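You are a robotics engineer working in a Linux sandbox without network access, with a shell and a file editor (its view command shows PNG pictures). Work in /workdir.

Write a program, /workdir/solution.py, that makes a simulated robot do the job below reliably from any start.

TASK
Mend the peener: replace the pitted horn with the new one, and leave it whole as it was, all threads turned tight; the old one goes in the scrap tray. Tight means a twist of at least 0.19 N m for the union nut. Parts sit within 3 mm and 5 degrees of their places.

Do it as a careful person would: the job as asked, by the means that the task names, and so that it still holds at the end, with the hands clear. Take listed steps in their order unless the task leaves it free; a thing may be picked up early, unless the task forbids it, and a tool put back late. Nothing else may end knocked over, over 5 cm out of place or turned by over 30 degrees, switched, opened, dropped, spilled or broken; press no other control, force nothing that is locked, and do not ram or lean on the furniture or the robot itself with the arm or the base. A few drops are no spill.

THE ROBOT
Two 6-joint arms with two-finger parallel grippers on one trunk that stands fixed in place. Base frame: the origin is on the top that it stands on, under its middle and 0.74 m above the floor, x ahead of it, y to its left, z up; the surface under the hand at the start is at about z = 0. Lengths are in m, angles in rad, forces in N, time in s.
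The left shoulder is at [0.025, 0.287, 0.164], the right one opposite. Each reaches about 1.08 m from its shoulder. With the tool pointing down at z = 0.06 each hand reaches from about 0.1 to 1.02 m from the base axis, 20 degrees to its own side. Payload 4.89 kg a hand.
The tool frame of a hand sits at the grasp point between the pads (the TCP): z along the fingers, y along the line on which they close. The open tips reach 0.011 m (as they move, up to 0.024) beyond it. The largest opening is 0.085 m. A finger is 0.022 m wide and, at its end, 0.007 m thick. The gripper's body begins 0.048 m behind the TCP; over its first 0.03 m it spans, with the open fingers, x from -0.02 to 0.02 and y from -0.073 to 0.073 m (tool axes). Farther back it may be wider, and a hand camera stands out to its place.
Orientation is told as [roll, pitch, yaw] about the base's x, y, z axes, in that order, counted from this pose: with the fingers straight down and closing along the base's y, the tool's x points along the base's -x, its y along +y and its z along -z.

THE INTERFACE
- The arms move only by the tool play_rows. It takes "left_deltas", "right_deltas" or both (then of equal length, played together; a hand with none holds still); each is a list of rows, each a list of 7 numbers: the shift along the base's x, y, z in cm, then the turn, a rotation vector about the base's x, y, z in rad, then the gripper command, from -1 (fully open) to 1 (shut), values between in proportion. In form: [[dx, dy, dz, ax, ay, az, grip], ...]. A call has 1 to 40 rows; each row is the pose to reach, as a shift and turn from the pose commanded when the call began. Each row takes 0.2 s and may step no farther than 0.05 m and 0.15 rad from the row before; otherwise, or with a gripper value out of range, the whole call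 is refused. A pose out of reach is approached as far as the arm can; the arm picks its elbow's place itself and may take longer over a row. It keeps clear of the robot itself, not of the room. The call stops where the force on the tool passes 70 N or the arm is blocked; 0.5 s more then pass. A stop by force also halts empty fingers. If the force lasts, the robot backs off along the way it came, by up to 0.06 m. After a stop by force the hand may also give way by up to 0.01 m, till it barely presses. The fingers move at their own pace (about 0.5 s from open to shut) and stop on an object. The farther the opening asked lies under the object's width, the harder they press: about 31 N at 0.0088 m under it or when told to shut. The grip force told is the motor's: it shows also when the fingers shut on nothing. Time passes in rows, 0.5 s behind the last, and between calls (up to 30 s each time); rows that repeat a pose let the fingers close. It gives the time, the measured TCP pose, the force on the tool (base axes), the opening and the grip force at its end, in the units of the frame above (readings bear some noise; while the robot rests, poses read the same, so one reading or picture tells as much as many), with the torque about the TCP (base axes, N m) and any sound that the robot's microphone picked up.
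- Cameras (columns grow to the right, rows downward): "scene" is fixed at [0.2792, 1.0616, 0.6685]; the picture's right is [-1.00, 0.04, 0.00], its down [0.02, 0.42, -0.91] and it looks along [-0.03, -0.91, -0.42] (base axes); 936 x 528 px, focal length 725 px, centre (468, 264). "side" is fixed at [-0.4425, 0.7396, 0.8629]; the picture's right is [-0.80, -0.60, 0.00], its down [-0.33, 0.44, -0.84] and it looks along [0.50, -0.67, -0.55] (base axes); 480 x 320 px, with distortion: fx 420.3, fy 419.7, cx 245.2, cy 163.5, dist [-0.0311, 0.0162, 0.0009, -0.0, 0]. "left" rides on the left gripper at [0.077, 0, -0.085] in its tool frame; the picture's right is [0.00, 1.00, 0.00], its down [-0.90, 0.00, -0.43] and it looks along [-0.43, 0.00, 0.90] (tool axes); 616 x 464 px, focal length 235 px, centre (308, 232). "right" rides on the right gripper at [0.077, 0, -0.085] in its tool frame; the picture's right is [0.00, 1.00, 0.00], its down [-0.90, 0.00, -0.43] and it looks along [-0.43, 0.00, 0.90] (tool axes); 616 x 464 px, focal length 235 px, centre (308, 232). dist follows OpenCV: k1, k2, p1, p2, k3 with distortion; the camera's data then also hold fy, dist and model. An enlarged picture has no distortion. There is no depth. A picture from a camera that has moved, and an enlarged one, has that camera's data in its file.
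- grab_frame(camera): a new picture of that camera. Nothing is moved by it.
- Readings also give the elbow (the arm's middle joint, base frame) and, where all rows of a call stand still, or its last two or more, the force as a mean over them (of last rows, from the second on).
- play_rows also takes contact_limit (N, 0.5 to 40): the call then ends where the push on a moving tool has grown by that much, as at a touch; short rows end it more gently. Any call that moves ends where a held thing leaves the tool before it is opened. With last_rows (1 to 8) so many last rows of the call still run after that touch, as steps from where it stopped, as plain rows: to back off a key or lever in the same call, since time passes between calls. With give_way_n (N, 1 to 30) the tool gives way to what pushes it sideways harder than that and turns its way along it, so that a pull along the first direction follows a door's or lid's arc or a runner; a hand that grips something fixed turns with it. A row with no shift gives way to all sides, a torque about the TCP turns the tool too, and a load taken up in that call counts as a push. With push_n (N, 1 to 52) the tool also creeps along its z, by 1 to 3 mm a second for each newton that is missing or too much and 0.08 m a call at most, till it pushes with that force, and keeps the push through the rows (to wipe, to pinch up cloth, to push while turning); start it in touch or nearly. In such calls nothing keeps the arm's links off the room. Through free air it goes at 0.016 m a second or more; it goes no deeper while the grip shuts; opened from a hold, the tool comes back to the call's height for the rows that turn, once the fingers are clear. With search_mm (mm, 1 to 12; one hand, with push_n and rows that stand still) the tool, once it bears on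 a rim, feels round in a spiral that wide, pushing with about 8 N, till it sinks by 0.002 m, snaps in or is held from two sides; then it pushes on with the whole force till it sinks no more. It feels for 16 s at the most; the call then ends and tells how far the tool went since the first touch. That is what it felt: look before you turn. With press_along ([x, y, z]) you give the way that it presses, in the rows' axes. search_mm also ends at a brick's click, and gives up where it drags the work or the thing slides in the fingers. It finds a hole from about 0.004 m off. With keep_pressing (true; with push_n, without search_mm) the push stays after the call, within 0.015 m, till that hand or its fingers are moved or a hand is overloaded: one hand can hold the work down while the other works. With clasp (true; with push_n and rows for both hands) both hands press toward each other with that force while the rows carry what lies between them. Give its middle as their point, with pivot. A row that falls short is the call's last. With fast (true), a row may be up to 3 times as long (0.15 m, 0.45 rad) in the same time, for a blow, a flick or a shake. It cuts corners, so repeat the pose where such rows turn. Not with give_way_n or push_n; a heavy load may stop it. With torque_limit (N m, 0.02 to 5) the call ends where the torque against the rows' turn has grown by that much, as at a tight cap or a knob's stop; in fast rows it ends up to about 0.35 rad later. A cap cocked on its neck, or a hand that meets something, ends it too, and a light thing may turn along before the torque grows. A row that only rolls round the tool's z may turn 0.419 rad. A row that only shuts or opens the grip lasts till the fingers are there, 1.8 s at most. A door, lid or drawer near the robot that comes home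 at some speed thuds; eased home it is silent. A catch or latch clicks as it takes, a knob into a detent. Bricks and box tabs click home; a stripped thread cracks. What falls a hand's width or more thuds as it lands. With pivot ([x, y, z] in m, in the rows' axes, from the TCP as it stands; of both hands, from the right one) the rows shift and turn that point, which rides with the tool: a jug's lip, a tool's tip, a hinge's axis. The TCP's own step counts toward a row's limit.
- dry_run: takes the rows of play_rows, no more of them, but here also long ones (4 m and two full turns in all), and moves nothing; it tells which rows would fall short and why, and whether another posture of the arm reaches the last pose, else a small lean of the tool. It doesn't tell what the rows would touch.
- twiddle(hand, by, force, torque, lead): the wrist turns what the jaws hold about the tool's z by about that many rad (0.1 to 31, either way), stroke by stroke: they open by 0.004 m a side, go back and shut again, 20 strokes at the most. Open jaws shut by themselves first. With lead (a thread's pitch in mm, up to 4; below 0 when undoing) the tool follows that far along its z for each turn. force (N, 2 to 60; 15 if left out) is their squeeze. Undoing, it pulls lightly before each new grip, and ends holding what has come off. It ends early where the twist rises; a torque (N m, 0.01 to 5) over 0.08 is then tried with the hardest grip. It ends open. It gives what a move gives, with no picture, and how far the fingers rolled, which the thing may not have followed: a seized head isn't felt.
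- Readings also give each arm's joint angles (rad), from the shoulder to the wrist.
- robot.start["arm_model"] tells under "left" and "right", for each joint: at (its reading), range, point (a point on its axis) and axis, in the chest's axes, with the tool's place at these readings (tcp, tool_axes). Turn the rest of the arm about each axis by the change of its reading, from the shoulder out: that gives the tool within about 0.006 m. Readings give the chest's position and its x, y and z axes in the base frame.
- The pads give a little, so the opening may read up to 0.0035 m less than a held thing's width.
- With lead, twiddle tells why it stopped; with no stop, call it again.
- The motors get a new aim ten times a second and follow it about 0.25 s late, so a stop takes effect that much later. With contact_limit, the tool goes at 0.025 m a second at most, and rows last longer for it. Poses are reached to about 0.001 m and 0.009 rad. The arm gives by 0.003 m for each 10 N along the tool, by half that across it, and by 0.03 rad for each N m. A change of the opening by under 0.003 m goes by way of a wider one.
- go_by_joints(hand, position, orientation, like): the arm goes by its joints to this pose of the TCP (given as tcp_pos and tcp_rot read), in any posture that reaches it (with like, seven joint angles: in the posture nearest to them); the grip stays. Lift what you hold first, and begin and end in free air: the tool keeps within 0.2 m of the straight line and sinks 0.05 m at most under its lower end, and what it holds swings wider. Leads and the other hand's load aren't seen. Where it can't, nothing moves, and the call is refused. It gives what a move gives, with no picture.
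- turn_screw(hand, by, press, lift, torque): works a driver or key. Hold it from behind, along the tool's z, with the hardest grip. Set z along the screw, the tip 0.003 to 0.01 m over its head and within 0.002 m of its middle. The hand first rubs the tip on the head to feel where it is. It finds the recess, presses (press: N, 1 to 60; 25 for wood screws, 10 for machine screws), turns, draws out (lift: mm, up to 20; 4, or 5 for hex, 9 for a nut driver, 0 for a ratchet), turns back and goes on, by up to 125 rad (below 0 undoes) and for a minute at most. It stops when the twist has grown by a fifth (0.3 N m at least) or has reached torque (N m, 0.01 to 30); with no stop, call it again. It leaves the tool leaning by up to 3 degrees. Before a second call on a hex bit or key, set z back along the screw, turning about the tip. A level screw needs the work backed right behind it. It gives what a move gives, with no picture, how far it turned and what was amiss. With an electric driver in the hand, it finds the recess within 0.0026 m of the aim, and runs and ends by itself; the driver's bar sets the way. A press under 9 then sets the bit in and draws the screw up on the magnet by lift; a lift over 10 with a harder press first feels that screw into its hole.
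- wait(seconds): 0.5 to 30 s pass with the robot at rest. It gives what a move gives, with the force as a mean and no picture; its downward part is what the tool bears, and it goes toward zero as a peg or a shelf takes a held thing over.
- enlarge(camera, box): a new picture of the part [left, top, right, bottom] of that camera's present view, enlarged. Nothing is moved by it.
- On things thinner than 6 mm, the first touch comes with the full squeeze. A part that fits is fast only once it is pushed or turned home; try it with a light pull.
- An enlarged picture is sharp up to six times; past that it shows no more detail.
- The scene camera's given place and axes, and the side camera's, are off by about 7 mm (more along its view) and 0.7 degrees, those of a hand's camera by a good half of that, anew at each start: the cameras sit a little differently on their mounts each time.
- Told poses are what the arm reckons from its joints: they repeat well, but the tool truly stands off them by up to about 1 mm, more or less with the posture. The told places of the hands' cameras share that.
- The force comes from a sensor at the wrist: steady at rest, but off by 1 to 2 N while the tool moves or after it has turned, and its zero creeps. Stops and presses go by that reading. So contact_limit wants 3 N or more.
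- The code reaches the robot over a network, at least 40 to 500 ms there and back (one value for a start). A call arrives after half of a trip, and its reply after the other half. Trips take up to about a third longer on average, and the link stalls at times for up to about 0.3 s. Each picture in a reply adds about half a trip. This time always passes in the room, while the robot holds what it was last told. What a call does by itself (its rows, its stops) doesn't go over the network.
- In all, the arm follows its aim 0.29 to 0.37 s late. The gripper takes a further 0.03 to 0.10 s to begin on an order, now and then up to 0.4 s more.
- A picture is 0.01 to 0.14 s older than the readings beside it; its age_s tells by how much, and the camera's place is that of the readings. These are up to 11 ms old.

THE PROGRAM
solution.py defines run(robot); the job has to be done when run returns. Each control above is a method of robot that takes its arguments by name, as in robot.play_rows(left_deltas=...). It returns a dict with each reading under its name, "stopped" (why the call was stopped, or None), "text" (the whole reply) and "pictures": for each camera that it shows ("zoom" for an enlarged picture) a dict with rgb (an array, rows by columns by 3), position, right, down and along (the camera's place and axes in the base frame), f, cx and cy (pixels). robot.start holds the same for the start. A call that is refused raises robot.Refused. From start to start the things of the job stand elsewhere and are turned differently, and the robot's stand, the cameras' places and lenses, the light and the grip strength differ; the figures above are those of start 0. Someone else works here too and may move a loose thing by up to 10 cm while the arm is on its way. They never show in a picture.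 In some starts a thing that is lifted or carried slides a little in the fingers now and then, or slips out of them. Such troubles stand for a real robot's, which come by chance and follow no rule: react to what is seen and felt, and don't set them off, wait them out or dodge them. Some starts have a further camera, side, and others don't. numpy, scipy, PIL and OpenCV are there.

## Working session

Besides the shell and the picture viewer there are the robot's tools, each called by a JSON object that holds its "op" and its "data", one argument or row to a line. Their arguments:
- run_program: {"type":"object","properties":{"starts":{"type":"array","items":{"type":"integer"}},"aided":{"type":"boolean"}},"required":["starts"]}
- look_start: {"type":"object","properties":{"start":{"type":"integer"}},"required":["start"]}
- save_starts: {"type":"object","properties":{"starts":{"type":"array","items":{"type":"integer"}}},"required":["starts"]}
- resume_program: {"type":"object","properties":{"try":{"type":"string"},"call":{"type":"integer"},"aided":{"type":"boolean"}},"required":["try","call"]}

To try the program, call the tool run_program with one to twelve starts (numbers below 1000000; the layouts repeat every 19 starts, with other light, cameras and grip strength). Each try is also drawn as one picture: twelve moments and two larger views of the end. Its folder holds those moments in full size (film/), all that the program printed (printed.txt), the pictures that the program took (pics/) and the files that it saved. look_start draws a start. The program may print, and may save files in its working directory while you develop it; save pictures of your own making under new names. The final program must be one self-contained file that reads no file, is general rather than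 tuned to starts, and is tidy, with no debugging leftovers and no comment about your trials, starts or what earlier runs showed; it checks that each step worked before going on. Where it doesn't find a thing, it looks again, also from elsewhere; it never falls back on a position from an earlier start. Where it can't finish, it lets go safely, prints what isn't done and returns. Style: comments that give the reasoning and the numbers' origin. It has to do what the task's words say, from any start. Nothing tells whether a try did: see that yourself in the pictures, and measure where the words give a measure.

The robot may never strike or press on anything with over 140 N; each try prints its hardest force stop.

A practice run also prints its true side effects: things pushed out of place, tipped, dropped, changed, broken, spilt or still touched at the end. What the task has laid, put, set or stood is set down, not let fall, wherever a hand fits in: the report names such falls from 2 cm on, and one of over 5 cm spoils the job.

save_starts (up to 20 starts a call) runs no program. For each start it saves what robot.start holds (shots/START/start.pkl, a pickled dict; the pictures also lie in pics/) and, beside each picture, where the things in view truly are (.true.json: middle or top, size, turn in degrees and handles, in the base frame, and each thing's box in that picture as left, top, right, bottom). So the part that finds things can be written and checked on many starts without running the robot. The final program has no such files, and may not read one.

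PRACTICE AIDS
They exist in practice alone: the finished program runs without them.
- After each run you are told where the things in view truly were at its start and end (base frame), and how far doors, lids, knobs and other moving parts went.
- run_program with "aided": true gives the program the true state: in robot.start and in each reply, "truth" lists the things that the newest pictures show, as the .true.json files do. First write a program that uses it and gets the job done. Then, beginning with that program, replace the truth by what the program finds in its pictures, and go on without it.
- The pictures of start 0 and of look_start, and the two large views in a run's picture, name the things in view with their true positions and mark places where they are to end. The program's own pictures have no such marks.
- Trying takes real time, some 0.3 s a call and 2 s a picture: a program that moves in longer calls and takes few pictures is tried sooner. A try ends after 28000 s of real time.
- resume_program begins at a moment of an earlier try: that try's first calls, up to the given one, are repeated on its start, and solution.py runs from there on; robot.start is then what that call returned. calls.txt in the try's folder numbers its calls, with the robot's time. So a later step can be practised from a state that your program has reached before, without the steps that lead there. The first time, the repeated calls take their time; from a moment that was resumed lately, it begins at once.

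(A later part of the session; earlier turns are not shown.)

```bash
cd /workdir && ls && wc -l src/* && cat src/00_head.py src/05_blocks.py src/10_parts.py
```

```text
build.py
dev
mont.py
pics
pk.py
runs
shots
solution.py
src
start0
v
  105 src/00_head.py
   20 src/05_blocks.py
  142 src/10_parts.py
  247 src/20_view.py
  281 src/30_scene.py
  227 src/40_arm.py
  652 src/50_job.py
   50 src/99_dev.py
 1724 total
"""Mend the peener: swap its pitted horn for the new one."""
import functools
import itertools
from collections import defaultdict, namedtuple

import cv2
import numpy as np
from scipy import ndimage
from scipy.interpolate import interp1d
from scipy.optimize import least_squares
from scipy.spatial.transform import Rotation, Slerp

MM = 0.001
UP = np.array([0.0, 0.0, 1.0])
DOWNWARD = np.diag([-1.0, 1.0, -1.0])   # the tool's axes at roll = pitch = yaw = 0
FULL_GAP = 0.085                        # the gripper's largest opening
PAD = 0.011                             # half a finger's width
PLAY = 0.014                            # how much wider than a part the fingers open for it


class Trouble(Exception):
    """A step has not worked; the text says what was seen or felt."""


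# --------------------------------------------------------------------------- geometry

def unit(v):
    return v / np.maximum(np.linalg.norm(v, axis=-1, keepdims=True), 1e-15)


def turn(rotvec):
    return Rotation.from_rotvec(rotvec).as_matrix()


def leaning(tilt, bearing):
    """Axes whose z is tilted toward the bearing and whose y is level."""
    return turn(UP * bearing) @ turn([0, tilt, 0])


def heading(angle):
    return np.array([np.cos(angle), np.sin(angle), 0.0])


def circle(count):
    return np.arange(count) * 2 * np.pi / count


def angle_between(a, b):
    return float(np.arctan2(np.linalg.norm(np.cross(a, b)), np.dot(a, b)))


def swing(a, b):
    """The smallest turn that takes direction a to direction b."""
    normal = np.cross(a, b)
    if np.linalg.norm(normal) < 1e-9:
        normal = np.cross(a, np.eye(3)[np.argmin(np.abs(a))])
    return turn(unit(normal) * angle_between(a, b))


class Pose(namedtuple("Pose", "p R")):
    """A place and three axes (the columns of R). A round part's z runs from its foot up."""

    def __matmul__(self, other):
        return Pose(self.p + self.R @ other.p, self.R @ other.R)

    def inverse(self):
        return Pose(-self.R.T @ self.p, self.R.T)

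    def out(self, points):
        """Points of this frame, told in the outer one."""
        return np.asarray(points) @ self.R.T + self.p

    def into(self, points):
        """Points of the outer frame, told in this one."""
        return (np.asarray(points) - self.p) @ self.R

    def shifted(self, shift):
        return Pose(self.p + shift, self.R)

    @property
    def axis(self):
        return self.R[:, 2]

    @property
    def tilt(self):
        return angle_between(self.axis, UP)

    @property
    def bearing(self):
        return np.arctan2(self.axis[1], self.axis[0])


def upright(x, y, z=0.0, yaw=0.0):
    return Pose(np.array([x, y, z], float), turn(UP * yaw))


def pointing_down(x, y, z, yaw):
    return Pose(np.array([x, y, z], float), turn(UP * yaw) @ DOWNWARD)


def small_pose(six):
    """A shift and a rotation vector as a pose."""
    return Pose(np.array(six[:3], float), turn(six[3:]))


class Block(namedtuple("Block", "pose half")):
    """Something to keep clear of: a box (three half sizes) or a drum (radius, half height)."""

    def distance(self, points):
        own = np.abs(self.pose.into(points))
        if len(self.half) == 2:
            own = np.stack([np.hypot(own[..., 0], own[..., 1]), own[..., 2]], -1)
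        beyond = own - self.half
        return np.linalg.norm(np.maximum(beyond, 0), axis=-1) + np.minimum(beyond.max(-1), 0)


def box(pose, *spans):
    low, high = np.transpose(spans)
    return Block(pose @ upright(*(low + high) / 2), (high - low) / 2)


def drum(pose, radius, low, high):
    return Block(pose @ upright(0, 0, (low + high) / 2), np.array([radius, (high - low) / 2]))


# --------------------------------------------------------------------------- the parts

class Solid:
    """A turned part, given by its section: (radius, height) corners in mm, running out along
    the underside, up the outside and back in over the top."""

    def __init__(self, section):
        self.section = np.array(section, float) * MM
        self.radius, self.height = self.section.max(axis=0)
        self.starts, self.ends = self.section[:-1], self.section[1:]
        run = unit(self.ends - self.starts)
        self.normals = np.c_[run[:, 1], -run[:, 0]]

    def hides(self, points, eye):
        """Which points (own frame) this solid hides from the eye: each piece of the section
        is a cone n_r r + n_z z = k, which a line of sight meets where a quadratic is zero."""
        ray = unit(eye - points)[:, None, :]
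        origin = points[:, None, :]
        nr, nz = self.normals.T
        rest = (self.normals * self.starts).sum(1) - nz * origin[..., 2]
        rate = nz * ray[..., 2]
        a = nr ** 2 * (ray[..., :2] ** 2).sum(-1) - rate ** 2 + 1e-15
        b = nr ** 2 * (origin * ray)[..., :2].sum(-1) + rest * rate
        c = nr ** 2 * (origin[..., :2] ** 2).sum(-1) - rest ** 2
        root = np.sqrt(np.maximum(b * b - a * c, 0))
        run = self.ends - self.starts
        hidden = np.zeros(len(points), bool)
        for reach in ((-b - root) / a, (-b + root) / a):
            hit = origin + reach[..., None] * ray
            off = np.stack([np.hypot(hit[..., 0], hit[..., 1]), hit[..., 2]], -1) - self.starts
            share = (off * run).sum(-1) / (run * run).sum(-1)
            on_it = (np.abs((off * self.normals).sum(-1)) < 1e-6) & (share > 0) & (share < 1)
            hidden |= (on_it & (reach > 0.1 * MM)).any(1)
        return hidden

    def edges(self, eye, spacing):
        """Points and directions of the rims and outlines that show from the eye (own frame)."""
        points, tangents = [], []
        bearing, distance = np.arctan2(eye[1], eye[0]), np.hypot(eye[0], eye[1])
        for i, (start, end, normal) in enumerate(zip(self.starts, self.ends, self.normals)):
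            r, z = start
            if r > 0:
                count = max(12, int(2 * np.pi * r / spacing))
                a = bearing + np.arange(count) * 2 * np.pi / count
                sight = np.c_[distance * np.cos(a - bearing) - r, np.full(count, eye[2] - z)]
                before = self.normals[i - 1]
                # A corner of over 30 degrees shows as a line; a softer one only as an outline.
                shows = ((sight @ normal) * (sight @ before) < 0) | (normal @ before < 0.87)
                points.append(np.c_[r * np.cos(a), r * np.sin(a), np.full(count, z)][shows])
                tangents.append(np.c_[-np.sin(a), np.cos(a), np.zeros(count)][shows])
            graze = (normal @ start - normal[1] * eye[2]) / (normal[0] * distance + 1e-12)
            count = int(np.linalg.norm(end - start) * distance / np.linalg.norm(eye) / spacing + 0.5)
            if normal[0] > 0 and abs(graze) < 1 and count:
                line = start + np.outer((np.arange(count) + 0.5) / count, end - start)
                for side in (-1, 1):
                    plane = np.array([heading(bearing + side * np.arccos(graze)), UP])
                    points.append(line @ plane)
                    tangents.append(np.tile(unit((end - start) @ plane), (count, 1)))
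        points, tangents = np.concatenate(points), np.concatenate(tangents)
        shown = ~self.hides(points, eye)
        return points[shown], tangents[shown]

    def skin(self):
        """Points all over the outside: a ring on each outward piece of the section."""
        middles = ((self.starts + self.ends) / 2)[self.normals[:, 0] > -0.5]
        return np.concatenate([middles @ [heading(a), UP] for a in circle(16)])

    def blocks(self, pose):
        return [drum(pose, max(start[0], end[0]), start[1], end[1] + MM)
                for start, end in zip(self.starts, self.ends) if end[1] - start[1] > 3 * MM]

    def middle(self, pose):
        return pose.out(UP * self.height / 2)

    def heights(self, pose):
        """Its lowest and its highest z in that pose."""
        along, across = self.section[:, 1] * pose.axis[2], self.section[:, 0] * np.hypot(*pose.axis[:2])
        return pose.p[2] + (along - across).min(), pose.p[2] + (along + across).max()

    def resting(self, x, y, floor, tilt=0.0, bearing=0.0):
        """Its pose with the middle over (x, y), the top tilted toward `bearing`, touching the floor."""
        pose = Pose(np.array([x, y, 0.0]), leaning(tilt, bearing)) @ upright(0, 0, -self.height / 2)
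        return pose.shifted(UP * (floor - self.heights(pose)[0]))


class Part:
    """A part of the peener. The sizes (mm) are measured in enlarged pictures and with the fingers.

    by_top, by_foot: its width where fingers that come from that end hold it, and how far along they go;
    seat: the height of its foot over the bench when it is put on; entry: the same when, on its way
    down, it comes to its closest fit; lie: its tilt in degrees when it lies on its side;
    warmth: the range of its colour, as View.warmth tells it."""

    def __init__(self, name, section, by_top, by_foot, seat, entry, lie, warmth):
        self.name, self.solid, self.lie, self.warmth = name, Solid(section), np.radians(lie), warmth
        self.by_top, self.by_foot = np.multiply([by_top, by_foot], MM)
        self.seat, self.entry = seat * MM, entry * MM
        self.end_for_end = Pose(UP * self.solid.height, turn([np.pi, 0, 0]))

    def grip(self, end, lean, past=7.5 * MM):
        """Its pose in the frame of a tool that comes from its top and leans by so many degrees. The
        finger's corner is `past` the axis: less than the horn's radius, to miss the floor."""
        width, depth = end
        tip, sin, cos = tip_reach(width), np.sin(np.radians(lean)) + 1e-9, np.cos(np.radians(lean))
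        point = (PAD * abs(cos) + tip * sin - past) * np.array([-cos, 0, sin])
        to_edge = min((PAD - point[0]) / sin, (tip - point[2]) / cos if cos > 0 else np.inf)
        foot = point + (to_edge + self.solid.height - depth) * np.array([sin, 0, cos])
        return Pose(foot, turn([0, np.pi + np.radians(lean), 0]))

    def grips(self):
        """Ways to hold it, as (price, grip, width). Squarely from the top is best. A leaning tool gets
        round obstacles, and can turn it from lying to standing. If it has rolled up against
        something, it can still be pinched from end to end."""
        top, foot, length = self.by_top, self.by_foot, self.solid.height
        yield 0, self.grip(top, 0, PAD), top[0]
        others = [(0.2, self.grip(top, 15, PAD), top[0])]
        others += [(0.3, self.grip(top, lean), top[0]) for lean in (0, 30, 45, 55, 65, 78, 93)]
        others += [(0.6, self.grip(foot, lean) @ self.end_for_end, foot[0]) for lean in (0, 25, 45, 65, 85)]
        others += [(1, Pose(np.array([x, -length / 2, tip_reach(length) - 4 * MM]), turn([-np.pi / 2, 0, 0])), length)
                   for x in (-7 * MM, 7 * MM)]
        for price, grip, width in others:
            yield price, grip, width
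            yield price, upright(0, 0, 0, np.pi) @ grip, width   # the camera on the other side


HORN = dict(section=[(0, 0), (4.8, 0), (5.8, 1), (5.8, 13), (12, 13), (12, 23), (9, 34), (9, 54.2), (8.2, 55), (0, 55)],
            by_top=(18, 19.5), by_foot=(24, 25), seat=65, entry=78, lie=95.5)
OLD_HORN = Part("pitted horn", **HORN, warmth=(0.55, 1.5))
NEW_HORN = Part("new horn", **HORN, warmth=(-0.2, 0.5))
SLEEVE = Part("guide sleeve", [(12.5, 0), (17.2, 0), (17.2, 21.3), (12.5, 21.2), (12.5, 0)],
              by_top=(34.4, 13), by_foot=(34.4, 13), seat=78, entry=120, lie=90, warmth=(0.05, 0.9))
CHAMBER = Part("shot chamber", [(9.5, 0), (17.2, 0), (17.2, 5.2), (13.25, 6), (13.25, 41.4), (9.5, 41), (9.5, 0)],
               by_top=(26.5, 26.5), by_foot=(34.4, 10), seat=100, entry=120, lie=96, warmth=(0.7, 9))
NUT = Part("union nut", [(18.5, 0), (23.4, 0), (23.4, 35), (22.4, 39), (13.75, 38.5), (13.75, 34), (18.5, 34), (18.5, 0)],
           by_top=(46.6, 30), by_foot=(46.6, 30), seat=78, entry=108, lie=90, warmth=(-0.4, 0.9))
ASSEMBLY = (NEW_HORN, SLEEVE, CHAMBER, NUT)   # in the order in which they go on
BODY = Solid([(0, 12), (29, 12), (29, 54), (34, 54), (34, 59.2), (33.2, 60), (17, 60), (17, 66), (17.9, 66),
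              (17.9, 76), (16.4, 78), (7.3, 78), (6.3, 77), (6.3, 64), (0, 64)])
PITCH = 1.5 * MM      # of the nut's thread, the only one in the peener
NUT_TIGHT = 72 * MM   # the height of the nut's foot when it is screwed down
```

```bash
cd /workdir && cat src/30_scene.py
```

```text
# --------------------------------------------------------------------------- the bench

CELL = 1.5   # mm; about what one pixel covers in a picture of the whole bench
BENCH = lattice((-120, 690, CELL), (-600, 600, CELL), (0, 0, 1))[:, :, 0]
TRAY_FLOOR = 0.004
BLUE, RED = (-0.5, 0.18), (0.8, 9)   # the warmth of the bench and of the scrap tray


def steady_warmth(views, z):
    """A map of the least warmth that any picture shows at height z. Of what stands higher or
    lower, each picture draws another shadow, so mostly the things of that height remain."""
    grid = BENCH + UP * z
    warmth = np.min([np.where(view.shows(grid), view.warmth(grid), np.inf) for view in views], 0)
    return np.where(np.isfinite(warmth), warmth, np.nan)


def changes(views, earlier, z):
    """A map of how much all the pictures differ, at height z, from earlier ones taken from the
    same places. Hue weighs more than brightness, which the arm's shadow changes too."""
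    grid, least = BENCH + UP * z, np.full(BENCH.shape[:2], np.inf)
    for new, old in itertools.product(views, earlier):
        if np.linalg.norm(new.camera.p - old.camera.p) < 0.03:
            shown = new.shows(grid) & old.shows(grid)
            ratio = cv2.GaussianBlur(np.log((new.colours(grid) + 12.0) / (old.colours(grid) + 12.0)), (0, 0), 1)
            change = np.linalg.norm((ratio - np.median(ratio[shown], 0)) @ (2.5 * np.eye(3) - 0.65), axis=-1)
            least[shown] = np.minimum(least, change)[shown]
    return np.where(np.isfinite(least), least, 0)


def find_rectangle(mask, inner, outer, yaws, least=0.55):
    """Where the mask fills an inner rectangle and spares the rest of an outer one, with a contrast
    of at least that much, or None. Each is (x from, x to, half its width) in mm."""
    reach = CELL * np.ceil(np.hypot(max(-outer[0], outer[1]), outer[2]) / CELL)
    cells = lattice((-reach, reach, CELL), (-reach, reach, CELL), (0, 0, 1))[:, :, 0] / MM
    best, found = least, None
    for yaw in np.radians(yaws):
        x, y, _ = np.moveaxis(cells @ turn(UP * yaw), -1, 0)
        core, whole = ((low <= x) & (x <= high) & (np.abs(y) <= half) for low, high, half in (inner, outer))
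        rim = whole & ~core
        scores = cv2.filter2D(mask.astype(np.float32), -1, core / core.sum() - rim / rim.sum())
        if scores.max() > best:
            best, found = scores.max(), upright(*BENCH.reshape(-1, 3)[scores.argmax()], yaw)
    return found


def likely_poses(views, solid, tilt, floor, count=4):
    """Where the solid may rest at this tilt. The pictures are redrawn from straight above at the
    height of its top (or, lying, of its axis); there its edges agree and add up. Many things have
    straight edges, so a lying one must also be a patch of its size that isn't the bench's blue."""
    standing = abs(np.cos(tilt)) > 0.9
    model = solid.resting(0, 0, floor, tilt)
    level = solid.heights(model)[1] if standing else solid.middle(model)[2]
    grid = BENCH + UP * level
    shown = [view.shows(grid)[..., None] for view in views]
    field = sum(edge_field(view.colours(grid), 0.7) * seen for view, seen in zip(views, shown))
    field = np.dstack([field / np.sqrt(np.maximum(sum(shown), 1)), steady_warmth(views, level) > 0.14])
    bearings, scores = circle(1 if standing else 30), []
    for bearing in bearings:
        model = solid.resting(0, 0, floor, tilt, bearing)
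        points, tangents = solid.edges(model.into([0.01, 0, 10]), 0.5 * MM)
        points, tangents = model.out(points), unit((tangents @ model.R.T)[:, :2])
        near = (points[:, 2] > level - 2 * MM) | (not standing)
        kernel = np.zeros((55, 55, 3))
        cells = np.round(points[near, :2] / (CELL * MM)).astype(np.int32) + 27
        # The map's rows run along x and its columns along y.
        np.add.at(kernel[..., :2], tuple(cells.T), doubled(tangents[near] * (1, -1)) / near.sum())
        if not standing:
            patch = cv2.fillConvexPoly(np.zeros((55, 55)), cv2.convexHull(cells[:, ::-1]), 1)
            rim = ndimage.grey_dilation(patch, 11) - patch
            kernel[..., 2] = patch / patch.sum() - rim / rim.sum()
        scores.append(sum(cv2.filter2D(np.float32(field[..., i]), -1, kernel[..., i]) for i in range(3)))
    best = np.max(scores, 0)
    peaks = np.argwhere(best == ndimage.maximum_filter(best, 21))
    peaks = peaks[np.argsort(-best[tuple(peaks.T)])[:count]]
    return [solid.resting(*BENCH[i, j, :2], floor, tilt, bearings[np.argmax([score[i, j] for score in scores])])
            for i, j in peaks]


def likeness(views, part, pose, others):
    """How well the pictures show the part in that pose: by its outline, less any wrong colour."""
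    points = pose.out(part.solid.skin())
    hiding = [(part.solid, pose)] + list(others)
    warmth = np.concatenate([view.warmth(points[None])[0][view.shows(points, hiding)] for view in views])
    if not len(warmth):
        return 0.0
    off_colour = max(part.warmth[0] - np.median(warmth), np.median(warmth) - part.warmth[1], 0)
    if views[0].f > 300: note("     likeness", part.name, "%.2f warmth %.2f" % (agreement(views, part.solid, pose, others), np.median(warmth)))  #DEV
    return agreement(views, part.solid, pose, others) - 3 * off_colour


def measure(views, part, middle, others):
    """A part's pose from close pictures, given roughly its middle. It may stand on either end or
    lie, and do so askew, with one side up on an edge."""
    variants = [(0, 0), (np.pi, 0), *itertools.product((0.25, np.pi - 0.25), circle(8)),
                *itertools.product(part.lie + np.r_[-0.25, 0, 0.25], circle(30))]
    poses = [Pose(middle, leaning(*variant)) @ upright(0, 0, -part.solid.height / 2) for variant in variants]
    coarse = lattice((-12, 12, 2), (-12, 12, 2), (-18, 18, 3)).reshape(-1, 3)
    fine = lattice((-2, 2, 1), (-2, 2, 1), (-3, 3, 1.5)).reshape(-1, 3)
    poses = best_matches(views, part.solid, poses, coarse, others, 1.1 * MM)[:10]
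    poses = [refine(views, part.solid, pose, [2 * MM] * 3 + [0.08] * 3, others)
             for pose in best_matches(views, part.solid, poses, fine, others)[:5]]
    pose = max(poses, key=lambda pose: agreement(views, part.solid, pose, others))
    return pose @ part.end_for_end if part is SLEEVE and pose.axis[2] < 0 else pose   # its ends are alike


class Scene:
    """What has been seen of the bench. A part is listed while it rests at a known place."""

    def __init__(self):
        self.peener = self.tray = self.stand = self.leaflet = None
        self.parts = {}
        self.bare = None   # a map of how far each spot lies within bare bench

    def seat(self, part):
        return upright(*self.peener.p[:2], part.seat)

    def on_peener(self, pose):
        return np.linalg.norm((pose.p - self.peener.p)[:2]) < 0.02 and pose.p[2] > 0.05

    def seated(self, part, pose):
        """Well inside the task's 3 mm and 5 degrees. The nut may be screwed down any way."""
        off = pose.p - self.seat(part).p
        return np.hypot(*off[:2]) < 2 * MM and off[2] < 2 * MM and pose.p[2] > 0.05 and pose.tilt < np.radians(3.5)

    def solids(self, without=None):
        return [(BODY, self.peener)] + [(part.solid, pose) for part, pose in self.parts.items() if part is not without]

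    def stack(self):
        return [(solid, pose) for solid, pose in self.solids() if solid is BODY or self.on_peener(pose)]

    def shift_peener(self, shift):
        self.parts.update({part: pose.shifted(shift) for part, pose in self.parts.items() if self.on_peener(pose)})
        self.peener = self.peener.shifted(shift)

    def blocks(self, without=None):
        """All that the arm must keep clear of; the sizes (m) are measured in the pictures."""
        origin, wide = upright(0, 0), (-2, 2)
        mast = Pose(UP * 0.1, turn([0, -0.235, 0]))
        blocks = [box(origin, wide, wide, (-1, 0)),
                  box(origin, wide, (-2, -0.62), wide),   # a wall may stand just beyond the right arm
                  drum(upright(0.06, 0.42), 0.085, 0, 0.23), drum(upright(0.06, -0.42), 0.085, 0, 0.23),
                  drum(origin, 0.05, 0, 0.085), drum(origin, 0.072, 0.085, 0.104), drum(mast, 0.016, 0, 1)]
        if self.peener is None:
            return blocks + [box(origin, (0.15, 1), wide, (0, 0.27))]   # the leaflet is the tallest thing
        blocks.append(box(self.peener, (-0.056, 0.056), (-0.056, 0.056), (0, 0.012)))
        for solid, pose in self.solids(without):
            blocks += solid.blocks(pose)
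        if self.leaflet is None:
            blocks.append(box(origin, (self.peener.p[0] + 0.16, 1), wide, (0, 0.27)))
        else:
            # Its face slopes back from the foot at 58 degrees; the wall is behind its easel.
            face = self.leaflet @ Pose(np.zeros(3), turn([0, np.radians(32), 0]))
            blocks += [box(face, (-0.005, 0.2), (-0.215, 0.215), (-0.1, 0.32)),
                       box(origin, (self.leaflet.p[0] + 0.24, 2), wide, wide)]
        if self.stand is not None:
            blocks.append(box(self.stand, (-0.032, 0.032), (-0.058, 0.058), (0, 0.014)))
            blocks += [drum(self.stand @ upright(0, y), 0.012, 0, 0.029) for y in (-0.029, 0.029)]
        if self.tray is not None:
            x, y = np.array([-0.055, 0.055]), np.array([-0.065, 0.065])
            blocks.append(box(self.tray, x, y, (0, TRAY_FLOOR)))
            blocks += [box(self.tray, sorted((edge, 0.85 * edge)), y, (0, 0.028)) for edge in x]
            blocks += [box(self.tray, x, sorted((edge, 0.87 * edge)), (0, 0.028)) for edge in y]
        return blocks

    def thicket(self):
        """The space that the hand enters only straight from above, after a look: as high as a
        loose thing can stand anywhere on the bench, and a wide berth round the peener."""
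        blocks = [box(upright(0, 0), (-2, 2), (-2, 2), (-1, 0.075))]
        if self.peener is not None:
            top = max(solid.heights(pose)[1] for solid, pose in self.stack())
            blocks.append(drum(self.peener, 0.05, -1, top + 0.012))
        return blocks

    def rested(self, part, pose):
        """The pose of rest that a measured pose is close to, or None: on its seat, or standing
        or lying on something level."""
        if self.on_peener(pose):
            return upright(*self.peener.p[:2], min(pose.p[2], part.seat)) if self.seated(part, pose) else None
        x, y, _ = part.solid.middle(pose)
        tilt = min((0, part.lie, np.pi), key=lambda natural: abs(natural - pose.tilt))
        probes = np.array([[x, y, part.solid.heights(pose)[0] + rise * MM] for rise in np.arange(4, -4, -0.2)])
        solid = np.min([block.distance(probes) for block in self.blocks(part)], 0) < 0
        if abs(tilt - pose.tilt) < np.radians(6) and solid.any() and not solid[0]:
            return part.solid.resting(x, y, probes[solid.argmax() - 1, 2], tilt, pose.bearing if tilt else 0)
        return None

    def in_tray(self, part, pose):
        inside = np.abs(self.tray.into(pose.out(part.solid.skin()))[:, :2]) < (0.05, 0.06)
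        return inside.all() and part.solid.heights(pose)[0] < TRAY_FLOOR + 4 * MM

    def find_peener(self, views):
        """The whole peener is known by the orange chamber that stands out of its nut."""
        def mark(pose):
            return likeness(views, CHAMBER, pose, [(NUT.solid, upright(*pose.p[:2], NUT_TIGHT))])

        chamber = max(likely_poses(views, CHAMBER.solid, 0, CHAMBER.seat, 8), key=mark)
        note("peener", chamber.p, mark(chamber))  #DEV
        if mark(chamber) > 0.15:
            x, y = chamber.p[:2]
            self.peener = upright(x, y)
            self.parts = {part: self.seat(part) for part in (OLD_HORN, SLEEVE, CHAMBER)}
            self.parts[NUT] = upright(x, y, NUT_TIGHT)

    def take_in(self, views):
        """Find the bare bench, the red tray, the leaflet's foot, the cream horn stand and the peener's plate."""
        ground, raised = steady_warmth(views, 0), steady_warmth(views, 0.013)
        blue = cv2.medianBlur(np.uint8((ground < BLUE[1]) & (raised < BLUE[1])), 5)
        self.bare = ndimage.distance_transform_edt(blue) * CELL * MM
        red = steady_warmth(views, 0.028) > RED[0]
        self.tray = find_rectangle(red, (-55, 55, 65), (-65, 65, 75), range(-90, 90, 5)) or self.tray
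        self.leaflet = find_rectangle(ground > 0.27, (0, 20, 210), (-20, 20, 240), range(-40, 41, 2)) or self.leaflet
        apart = np.linalg.norm(BENCH - self.peener.p, axis=-1)
        # What is unseen or far off must not pass for bare bench round the stand, nor may the
        # corner of a larger thing, which leaves up to three quarters of its rim bare.
        covered = ~(raised < BLUE[1]) | (apart > 0.4)
        self.stand = find_rectangle(covered, (-34, 34, 61), (-44, 44, 71), range(-90, 90, 3), 0.8) or self.stand
        plate = find_rectangle((raised > 0.15) & (apart < 0.1), (-56, 56, 56), (-66, 66, 66), range(-45, 45, 5))
        if plate is not None:
            self.peener = Pose(self.peener.p, plate.R)
        note("things", *[(k, t and (t.p[:2], round(np.degrees(np.arctan2(t.R[1, 0], t.R[0, 0]))))) for k, t in dict(tray=self.tray, leaflet=self.leaflet, stand=self.stand, plate=plate).items()])  #DEV

    def back_on_peener(self, views, part):
        """(mark, point) for a part that has fallen onto the peener, unless its seat is taken or covered."""
        if part is not NUT and any(self.on_peener(pose) and other.seat >= part.seat for other, pose in self.parts.items()):
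            return []
        poses = [upright(*self.peener.p[:2], z) for z in np.arange(part.seat - 6 * MM, part.entry + 3 * MM, 2 * MM)]
        marks = [likeness(views, part, pose, self.solids()) for pose in poses]
        return [(max(marks), part.solid.middle(poses[np.argmax(marks)]))]

    def fresh_spots(self, views, earlier):
        """(mark, point) where the bench has changed, and no known part accounts for it."""
        grid, change = BENCH + UP * 0.015, changes(views, earlier, 0.015)
        for block in (block for solid, pose in self.solids() for block in solid.blocks(pose)):
            change[block.distance(grid) < 6 * MM] = 0
        change = cv2.GaussianBlur(np.minimum(change, 0.6), (0, 0), 9 / CELL)
        peaks = np.argwhere((change == ndimage.maximum_filter(change, 21)) & (change > 0.08))
        return [(change[i, j], BENCH[i, j] + UP * 0.024) for i, j in peaks]

    def lookalikes(self, views, part):
        """(mark, point) where the pictures show something of the part's shape: on the bench, or on
        the peener's plate or the horn stand, which are both about 13 mm high."""
        found, others = [], self.solids()
        for tilt, floor in itertools.product((0, part.lie, np.pi), (0, 0.013)):
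            for pose in likely_poses(views, part.solid, tilt, floor, 6):
                if min(block.distance(part.solid.middle(pose)) for block in self.blocks()) > 3 * MM:
                    pose = refine(views, part.solid, pose, (0.002, 0.002, 0.002, 0, 0, 0.1), others)
                    afloat = self.rested(part, pose) is None
                    found.append((likeness(views, part, pose, others) - 0.08 * afloat, part.solid.middle(pose)))
        return found

    def candidates(self, views, earlier, part, visited):
        """Points where a lost part may be, the likeliest first. Those far from the work, and
        those that have had a close look before, count for less."""
        def chance(mark, point):
            looks = sum(np.linalg.norm(point - other) < 0.02 for other in visited)
            return mark - 0.1 * looks - max(np.linalg.norm(point - self.peener.p) - 0.3, 0)

        found = self.back_on_peener(views, part) + self.fresh_spots(views, earlier) + self.lookalikes(views, part)
        points = []
        for mark, point in sorted(found, key=lambda pair: -chance(*pair)):
            if mark > 0.1 and all(np.linalg.norm((point - other) * (1, 1, 0.5)) > 0.012 for other in points):
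                points.append(point)
                if len(points) < 5: note("  candidate", part.name, round(mark, 2), round(chance(mark, point), 2), point)  #DEV
        return points

    def free_spots(self, part, count):
        """Spots near the peener with bare bench round them and room for the fingers."""
        spots, bare = BENCH[::10, ::10].reshape(-1, 3), self.bare[::10, ::10].ravel()
        room = np.min([block.distance(spots + UP * 0.01) for block in self.blocks(part)[1:]] + [bare], 0)
        prices = np.linalg.norm(spots - self.peener.p, axis=1) + 8 * np.maximum(0.07 - room, 0)
        # Close to the mast and to the arms' bases the hand is cramped.
        for base, radius in (((0, 0, 0), 0.16), ((0.06, 0.42, 0), 0.32), ((0.06, -0.42, 0), 0.2)):
            prices += 3 * np.maximum(radius - np.linalg.norm(spots - base, axis=1), 0)
        prices += np.where(room > 0.04, 3 * np.maximum(0.09 - spots[:, 0], 0), np.inf)
        chosen = []
        while len(chosen) < count and np.isfinite(prices.min()):
            chosen.append((prices.min(), spots[prices.argmin()]))
            prices[np.linalg.norm(spots - chosen[-1][1], axis=1) < 0.05] = np.inf
        return chosen
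```

```bash
cd /workdir && sed -n 1,330p src/50_job.py
```

```text
# --------------------------------------------------------------------------- the job

SEEN = 0.28    # close pictures bear out 0.4 or more of a part's outline, or 0.2 where it isn't;
FOUND = 0.38   # but the best of many wrong poses may come to 0.3
TOUCH = 5      # N; well over the 2 N by which the force reading is off in a move
TIGHT = 0.31   # N m; the task's 0.19 with room for the error of the reading
SLIDE = 0.025  # how far a part can slide between the pads and still be held
TRIES = 10
SPINS = [upright(0, 0, 0, angle) for angle in circle(24)]
# From these (x, y, yaw), 0.36 m up, the hand's camera covers the bench; the second lot sees
# its sides and looks back at the foot of the robot.
STATIONS = ([(0.22, 0.12, 0), (0.38, 0, 0), (0.20, -0.14, 0)],
            [(0.33, -0.26, -1.2), (0.28, -0.08, -2.2), (0.28, 0.08, 2.2), (0.33, 0.26, 1.2)])


class Job:
    """One arm works while the other is parked; they change over when that reaches a part better."""

    def __init__(self, robot):
        self.robot, self.scene = robot, Scene()
        self.arms = [Arm(robot, "left"), Arm(robot, "right")]
        self.handled = None            # the part that trouble would now have moved
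        self.held = None               # the part in the hand
        self.taken = self.grip = None  # its pose in the tool's frame: as it was gripped, and now
        self.span = FULL_GAP           # its width between the fingers
        self.offered = False           # whether it has been tried on the peener with this grip
        self.first_overview = self.overview = []   # pictures of the whole bench
        self.visited = defaultdict(list)           # for each part, the points where it has been looked for

    # ---- getting about

    def shape(self):
        """The hand as balls, with what it holds and room for that to slide."""
        shape = hand_shape(self.arm.gap)
        if self.held is None:
            return shape
        skin = self.grip.out(self.held.solid.skin())
        return np.r_[shape, np.c_[skin, np.tile((SLIDE, 5 * MM), (len(skin), 1))]]

    def above(self, tool):
        """That pose, raised till the hand is out of the thicket."""
        shape, rises = self.shape(), np.arange(0, 0.3, 5 * MM)
        centres = tool.out(shape[:, :3]) + rises[:, None, None] * UP
        free = np.min([(block.distance(centres) - shape[:, 3]).min(1) for block in self.scene.thicket()], 0)
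        return tool.shifted(UP * rises[np.argmax(free > 4 * MM)])

    def rise(self):
        """Leave the thicket straight up; with a part, feeling whether it catches."""
        height = self.above(self.arm.pose).p[2] - self.arm.pose.p[2]
        if height > 6 * MM and self.held is None:
            self.arm.lift(height, 0.015)
        elif height > 6 * MM and self.arm.lift(height, 5 * MM, contact_limit=4 * TOUCH):
            raise Trouble("it catches on its way up")

    def routes(self, target):
        """Ways to the target with all the room wanted, then those with half of it; they need be
        no wider than at their ends. Low arcs come first, then higher ones, then detours."""
        arm, ends = self.arm, [self.arm.pose, target]
        shape, blocks = self.shape(), self.scene.blocks() + self.scene.thicket()
        low, high = sorted(end.p[2] for end in ends)
        at_ends = arm.leeway(ends, shape, blocks).min(0)

        def ways():
            for height in np.arange(low, high + 0.25, 0.03):
                yield arm.arc(*(end.shifted(UP * max(height - end.p[2], 0)) for end in ends))
            for point in itertools.product((0.3, 0.2, 0.4), (0, -0.17, 0.17), (0.25, 0.38)):
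                via = arm.rolled(np.array(point), -UP, np.mean([arm.roll(end) for end in ends]))
                yield arm.arc(ends[0], via) + arm.arc(via, target)

        return (way + [target] for wanted in (0.9, 0.55) for way in ways()
                if (arm.leeway(way, shape, blocks) > np.minimum(at_ends, wanted) - 0.1).all())

    def approach(self, tools):
        """Go to over the first of these poses that the arm can get to, and tell which it is."""
        self.rise()
        for index, tool in enumerate(tools):
            for way in itertools.islice(self.routes(self.above(tool)), 0, 21, 5):
                if self.arm.can_follow(way + [tool]):
                    self.arm.follow(way, 0.045 if self.held is None else 0.03)
                    return index
            note("  no way to", tool.p, tool.axis)  #DEV
        raise Trouble(f"the {self.arm.side} arm finds no way there")

    def use(self, arm):
        """Change to that arm. The other parks high up behind its base, clear of the bench."""
        if arm is not self.arm:
            x, y, _ = self.arm.base
            self.approach([self.arm.rolled(np.array([x - Arm.OFFSET, y - 0.26 * np.sign(y), 0.68]), -UP, 0)])
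            self.arm = arm

    # ---- looking

    def survey(self, stations):
        views = []
        for x, y, yaw in stations:
            tool = pointing_down(x, y, 0.36, yaw)
            if self.arm.leeway([tool], self.shape(), self.scene.blocks()).min() > 0.5:
                self.approach([tool])
                views.append(self.arm.look())
        return views

    def survey_afresh(self):
        self.overview = self.survey(STATIONS[0])
        self.scene.take_in(self.overview)

    def look_round(self, point, distances, size):
        """Enlarged pictures of a point from different sides, the tool that far back from over it."""
        arm, blocks, views, sides = self.arm, self.scene.blocks(), [], []
        self.rise()
        arm.set_gap(FULL_GAP)
        screens = [block for block in blocks if block.distance(point) > 5 * MM]
        for distance in distances:
            choices = list(itertools.product(distance + np.array([0, 0.05, 0.1, 0.15, 0.22, 0.3]), circle(16)))
            tools = [self.above(pointing_down(*point + back * heading(side) + UP * (0.07 + back), side + np.pi))
                     for back, side in choices]
            prices = crowding(arm.leeway(tools, self.shape(), blocks))
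            for i, ((back, side), tool) in enumerate(zip(choices, tools)):
                sight = np.linspace(point, tool.out([0.077, 0, -0.085]), 20)
                passing = min(block.distance(sight).min() for block in screens)
                hidden = np.inf if passing < -0.02 else passing < 5 * MM
                alike = sum(max(1.7 - angle_between(heading(side), heading(other)), 0) for other in sides)
                prices[i] += 5 * back + 3 * hidden + alike ** 2 + 0.05 * abs(arm.roll(tool) - arm.roll(arm.pose))
            order = [i for i in np.argsort(prices)[:12] if np.isfinite(prices[i])]
            sides.append(choices[order[self.approach([tools[i] for i in order])]][1])
            views.append(arm.look_closely(point, size))
        return views

    def calibrate(self):
        """Learn how the hand's camera sits, with the peener as the target."""
        arm, scene = self.arm, self.scene
        top = max(solid.heights(pose)[1] for solid, pose in scene.stack())
        views = self.look_round(scene.peener.p + UP * (top - 0.03), (0.09, 0, 0, 0), 0.11)
        correction, shift = calibration(views, scene.stack())
        for view in views:
            view.camera = view.told @ correction
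        stack = [(solid, pose.shifted(shift)) for solid, pose in scene.stack()]
        mark = max(agreement(views, *stack[i], stack[:i] + stack[i + 1:]) for i in range(len(stack)))
        note("  marks", np.array([[agreement([v], *stack[i], stack[:i] + stack[i + 1:]) for v in views] for i in range(len(stack))]).round(2).tolist())  #DEV
        for view in views: draw(view, stack, "cal")  #DEV
        if mark < FOUND:
            raise Trouble("the pictures of the peener don't agree with each other")
        arm.correction, arm.calibrated = correction, True
        scene.shift_peener(shift)

    def locate(self, part):
        """Where the part rests. If that isn't known, the likeliest places get a close look; after
        that, the bench is surveyed from other sides and the close looks are more thorough."""
        scene = self.scene
        for stations, distances in (([], (0, 0)), (STATIONS[1], (0, 0.03, 0))):
            if part in scene.parts:
                break
            self.overview = self.overview + self.survey(stations)
            for point in scene.candidates(self.overview, self.first_overview, part, self.visited[part])[:4]:
                self.visited[part].append(point)
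                try:
                    views = self.look_round(point, distances, 0.1)
                except Trouble:
                    continue
                pose = measure(views, part, point, scene.solids())
                note("  measured", part.name, tell(part, pose))  #DEV
                for view in views: draw(view, [(part.solid, pose)] + scene.stack(), "measure")  #DEV
                witnesses = sum(agreement([view], part.solid, pose, scene.solids()) > 0.8 * SEEN for view in views)
                if witnesses > 1 and likeness(views, part, pose, scene.solids()) > FOUND:
                    scene.parts[part] = scene.rested(part, pose) or Pose(pose.p, leaning(pose.tilt, pose.bearing))
                    break
        if part not in scene.parts:
            raise Trouble("it is nowhere to be seen")
        return scene.parts[part]

    def sight_peener(self, view, others=()):
        """The told poses are off by up to 1 mm, by the arm's posture: place the peener for this one."""
        solids, poses = zip(*self.scene.stack())
        shift = fit_edges([view], solids, lambda x: ([pose.shifted(x) for pose in poses], [view.camera]),
                          (MM, MM, 0.5 * MM), (1.6, 1, 0.6, 0.4), others)
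        self.scene.shift_peener(shift * (1, 1, 0))
        view.camera = view.camera.shifted(-shift * UP)
        note("     peener shift", shift * 1000, self.scene.peener.p)  #DEV

    def confirm(self, part):
        """Make sure that the part still rests where it did, and tell its exact pose."""
        scene, pose = self.scene, self.scene.parts[part]
        views, others = [self.arm.look_closely(part.solid.middle(pose))], scene.solids(part)
        if scene.seated(part, pose):
            self.sight_peener(views[0])
            pose, others = scene.parts[part], scene.solids(part)
        else:
            pose = best_matches(views, part.solid, [pose], level_shifts(4), others)[0]
            pose = refine(views, part.solid, pose, (MM, MM, 0, 0, 0, 0.05 * np.sin(pose.tilt)), others)
            note("     moved", (pose.p - scene.parts[part].p) * 1000)  #DEV
        draw(views[0], [(part.solid, pose)] + others, "confirm")  #DEV
        likeness(views, part, pose, others)  #DEV
        if agreement(views, part.solid, pose, others) < SEEN:
            raise Trouble("it isn't where it was")
        scene.parts[part] = pose
        return pose

    def check_grip(self):
        """See how the part sits in the fingers; True if it is still about as it was gripped. One
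        picture tells little of its distance, so it is taken to have slid or turned between the
        pads only if that fits clearly better."""
        part, tool = self.held, self.arm.pose
        if not self.arm.pinches:
            raise Trouble("it is no longer in the fingers")
        view = self.arm.look_closely(part.solid.middle(tool @ self.grip), 0.1)
        pads = upright(0, 0, 0.012)

        def slid(grip, x):
            return tool @ pads @ small_pose([*x[:3], 0, x[3], 0]) @ pads.inverse() @ grip

        def fitted(grip, spread):
            x = fit_edges([view], [part.solid], lambda x: ([slid(grip, x)], [view.camera]), spread, (1.2, 0.7, 0.4))
            return agreement([view], part.solid, slid(grip, x)), tool.inverse() @ slid(grip, x)

        def sought(grip, offset, angles):
            shifts = lattice((-6, 6, 1), (-0.7, 0.7, 0.7), (-6, 6, 1)).reshape(-1, 3) @ tool.R.T
            pose = best_matches([view], part.solid, [slid(grip, (*offset, angle)) for angle in angles], shifts)[0]
            return fitted(tool.inverse() @ pose, (MM, 0.3 * MM, MM, 0.03))

        mark, grip = fitted(self.grip, (0.3 * MM, 0.3 * MM, 0.05 * MM, 0.002))
        found = [(mark + 0.08, grip), sought(self.grip, (0, 0, 0), np.linspace(-0.24, 0.24, 9))]
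        if max(mark, found[1][0]) < FOUND + 0.03:
            found += [sought(self.taken, offset, np.linspace(-0.54, 0.54, 13))
                      for offset in lattice((-22, 22, 11), (0, 0, 1), (-11, 33, 11)).reshape(-1, 3)]
        mark, grip = max(found, key=lambda fit: fit[0])
        note("     in hand", len(found), *["%.2f %s %.1f deg |" % (m, ((g.p - self.taken.p) * 1000).round(1), np.degrees(angle_between(g.axis, self.taken.axis))) for m, g in found[:2] + [(mark, grip)]])  #DEV
        draw(view, [(part.solid, tool @ grip)], "hand")  #DEV
        if mark < FOUND:
            return False
        self.grip = grip
        slide = np.linalg.norm(part.solid.middle(grip) - part.solid.middle(self.taken))
        return slide < 8 * MM and angle_between(grip.axis, self.taken.axis) < np.radians(12)

    def check_ground(self, place):
        """Before a part is set down: the bench there must still be bare, or the tray still there.
        If not, the part is put by, which frees the hand for a new survey."""
        part, view = self.held, self.arm.look()
        disc = level_shifts(40)[::7]
        disc = disc[np.linalg.norm(disc, axis=1) < 0.038] + part.solid.middle(place) * (1, 1, 0)
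        shown = view.shows(disc, self.scene.solids() + [(part.solid, self.arm.pose @ self.grip)])
        low, high = RED if self.scene.in_tray(part, place) else BLUE
        warmth = view.warmth(disc[None])[0][shown]
        note("     ground shown %.2f wrong %.3f" % (shown.mean(), np.sum((warmth < low) | (warmth > high)) / len(disc)))  #DEV
        if np.sum((warmth < low) | (warmth > high)) > 0.06 * len(disc):
            self.scene.bare[np.linalg.norm(BENCH - disc.mean(0), axis=-1) < 0.08] = 0
            self.place(self.stopovers(part))
            raise Trouble("the place where it was to go has changed")

    # ---- choosing how to hold a part

    def ways(self, arm, part, places, grip, span, bound=np.inf):
        """How the hand can be at one of these (price, pose) of the part, as (price, pose), the
        cheapest first. A round part may be turned any way about its axis, but is rather left as it was."""
        found = []
        shape, blocks = np.r_[hand_shape(span + PLAY), hand_shape(span)], self.scene.blocks(part)
        for price, place in places:
            poses = [place @ spin for spin in SPINS]
            tools = [pose @ grip.inverse() for pose in poses]
            slants, skews = np.array([(np.pi - tool.tilt, abs(tool.R[2, 1])) for tool in tools]).T
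            prices = price + slants ** 2 + 3 * skews
            prices[1:] += 0.02
            fit = np.flatnonzero((slants < 1.4) & (skews < 0.3) & (prices < bound))
            if len(fit):
                leeway = arm.leeway([tools[i].shifted(UP * rise) for rise in (0, 0.03, 0.08) for i in fit], shape, blocks)
                rolls = np.array([arm.roll(tools[i]) for i in fit]) - arm.roll(arm.pose)
                prices = prices[fit] + 0.03 * np.abs(rolls) + crowding(leeway.reshape(3, len(fit), -1).min(0))
                found += [(prices[k], poses[fit[k]]) for k in np.argsort(prices)[:5] if prices[k] < bound]
        return sorted(found, key=lambda way: way[0])

    def plan(self, part, goals):
        """The arm, the width and the grips (best first) with which the part is best brought to a goal."""
        pose, best, chosen = self.scene.parts[part], np.inf, None
        threaded = part is NUT and self.scene.seated(part, pose)
        for arm in sorted(self.arms, key=lambda arm: arm is not self.arm):
            for price, grip, span in itertools.islice(part.grips(), 1 if threaded else None):
                price += 1.5 * (arm is not self.arm) + 3 * arm.setbacks
                picks = self.ways(arm, part, [(price, pose)], grip, span, best)
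                puts = picks and self.ways(arm, part, goals, grip, span, best - picks[0][0])
                if puts:
                    best = picks[0][0] + puts[0][0]
                    chosen = arm, span, [grip @ spun.inverse() @ pose for _, spun in picks]
        if chosen is None:
            self.handled = part   # it may have been mistaken, or have moved on: look for it anew
            raise Trouble("no hand can get at it")
        note("  plan", part.name, chosen[0].side, "%.2f" % best, "lean %.0f" % (180 - np.degrees(chosen[2][0].tilt)))  #DEV
        return chosen

    def bench_goals(self, part):
        return [(price, part.solid.resting(*spot)) for price, spot in self.scene.free_spots(part, 3)]

    def seat_goals(self, part):
        return [(0, self.scene.seat(part))]

    def tray_goals(self, part):
        """Lying, it can't topple; it lies off the middle to leave the slanting hand room."""
        middle = self.scene.tray.p
        lying = [(0, part.solid.resting(*(middle - 0.012 * heading(bearing))[:2], TRAY_FLOOR, part.lie, bearing))
                 for bearing in circle(16)]
        return lying + [(5, part.solid.resting(*middle[:2], TRAY_FLOOR))]

    def stopovers(self, part):
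        """Where a part can be stood or laid to be gripped anew, if no grip takes it all the way."""
        standing = self.bench_goals(part)
        lying = [(price + 12, part.solid.resting(*pose.p[:2], 0, part.lie, bearing))
                 for price, pose in standing for bearing in circle(12)]
        # From these it can be set upright next.
        handy = self.ways(self.arm, part, lying, part.grip(part.by_top, 45), part.by_top[0])[:6]
        headlong = [(price + 20, pose @ part.end_for_end) for price, pose in standing]
        return [(price + 8, pose) for price, pose in standing] + handy + headlong

    # ---- taking and placing

    def reach_for(self, part, goals):
        """Bring the open fingers round the part, looking again on arrival and before they shut."""
        arm, self.span, grips = self.plan(part, goals)
        self.use(arm)
        if not arm.calibrated:
            self.calibrate()
        self.rise()
        arm.set_gap(self.span + PLAY)
        arm.setbacks += 1
        self.grip = grips[self.approach([self.scene.parts[part] @ grip.inverse() for grip in grips])]
        arm.setbacks, self.handled = 0, part
        tool = self.confirm(part) @ self.grip.inverse()
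        if arm.follow([tool.shifted(UP * 0.035), tool], 5 * MM, contact_limit=TOUCH):
            raise Trouble("the fingers have touched something on their way down")
        tool = self.confirm(part) @ self.grip.inverse()
        if np.linalg.norm(tool.p - arm.aim.p) > 0.5 * MM:
            arm.follow([tool])
```

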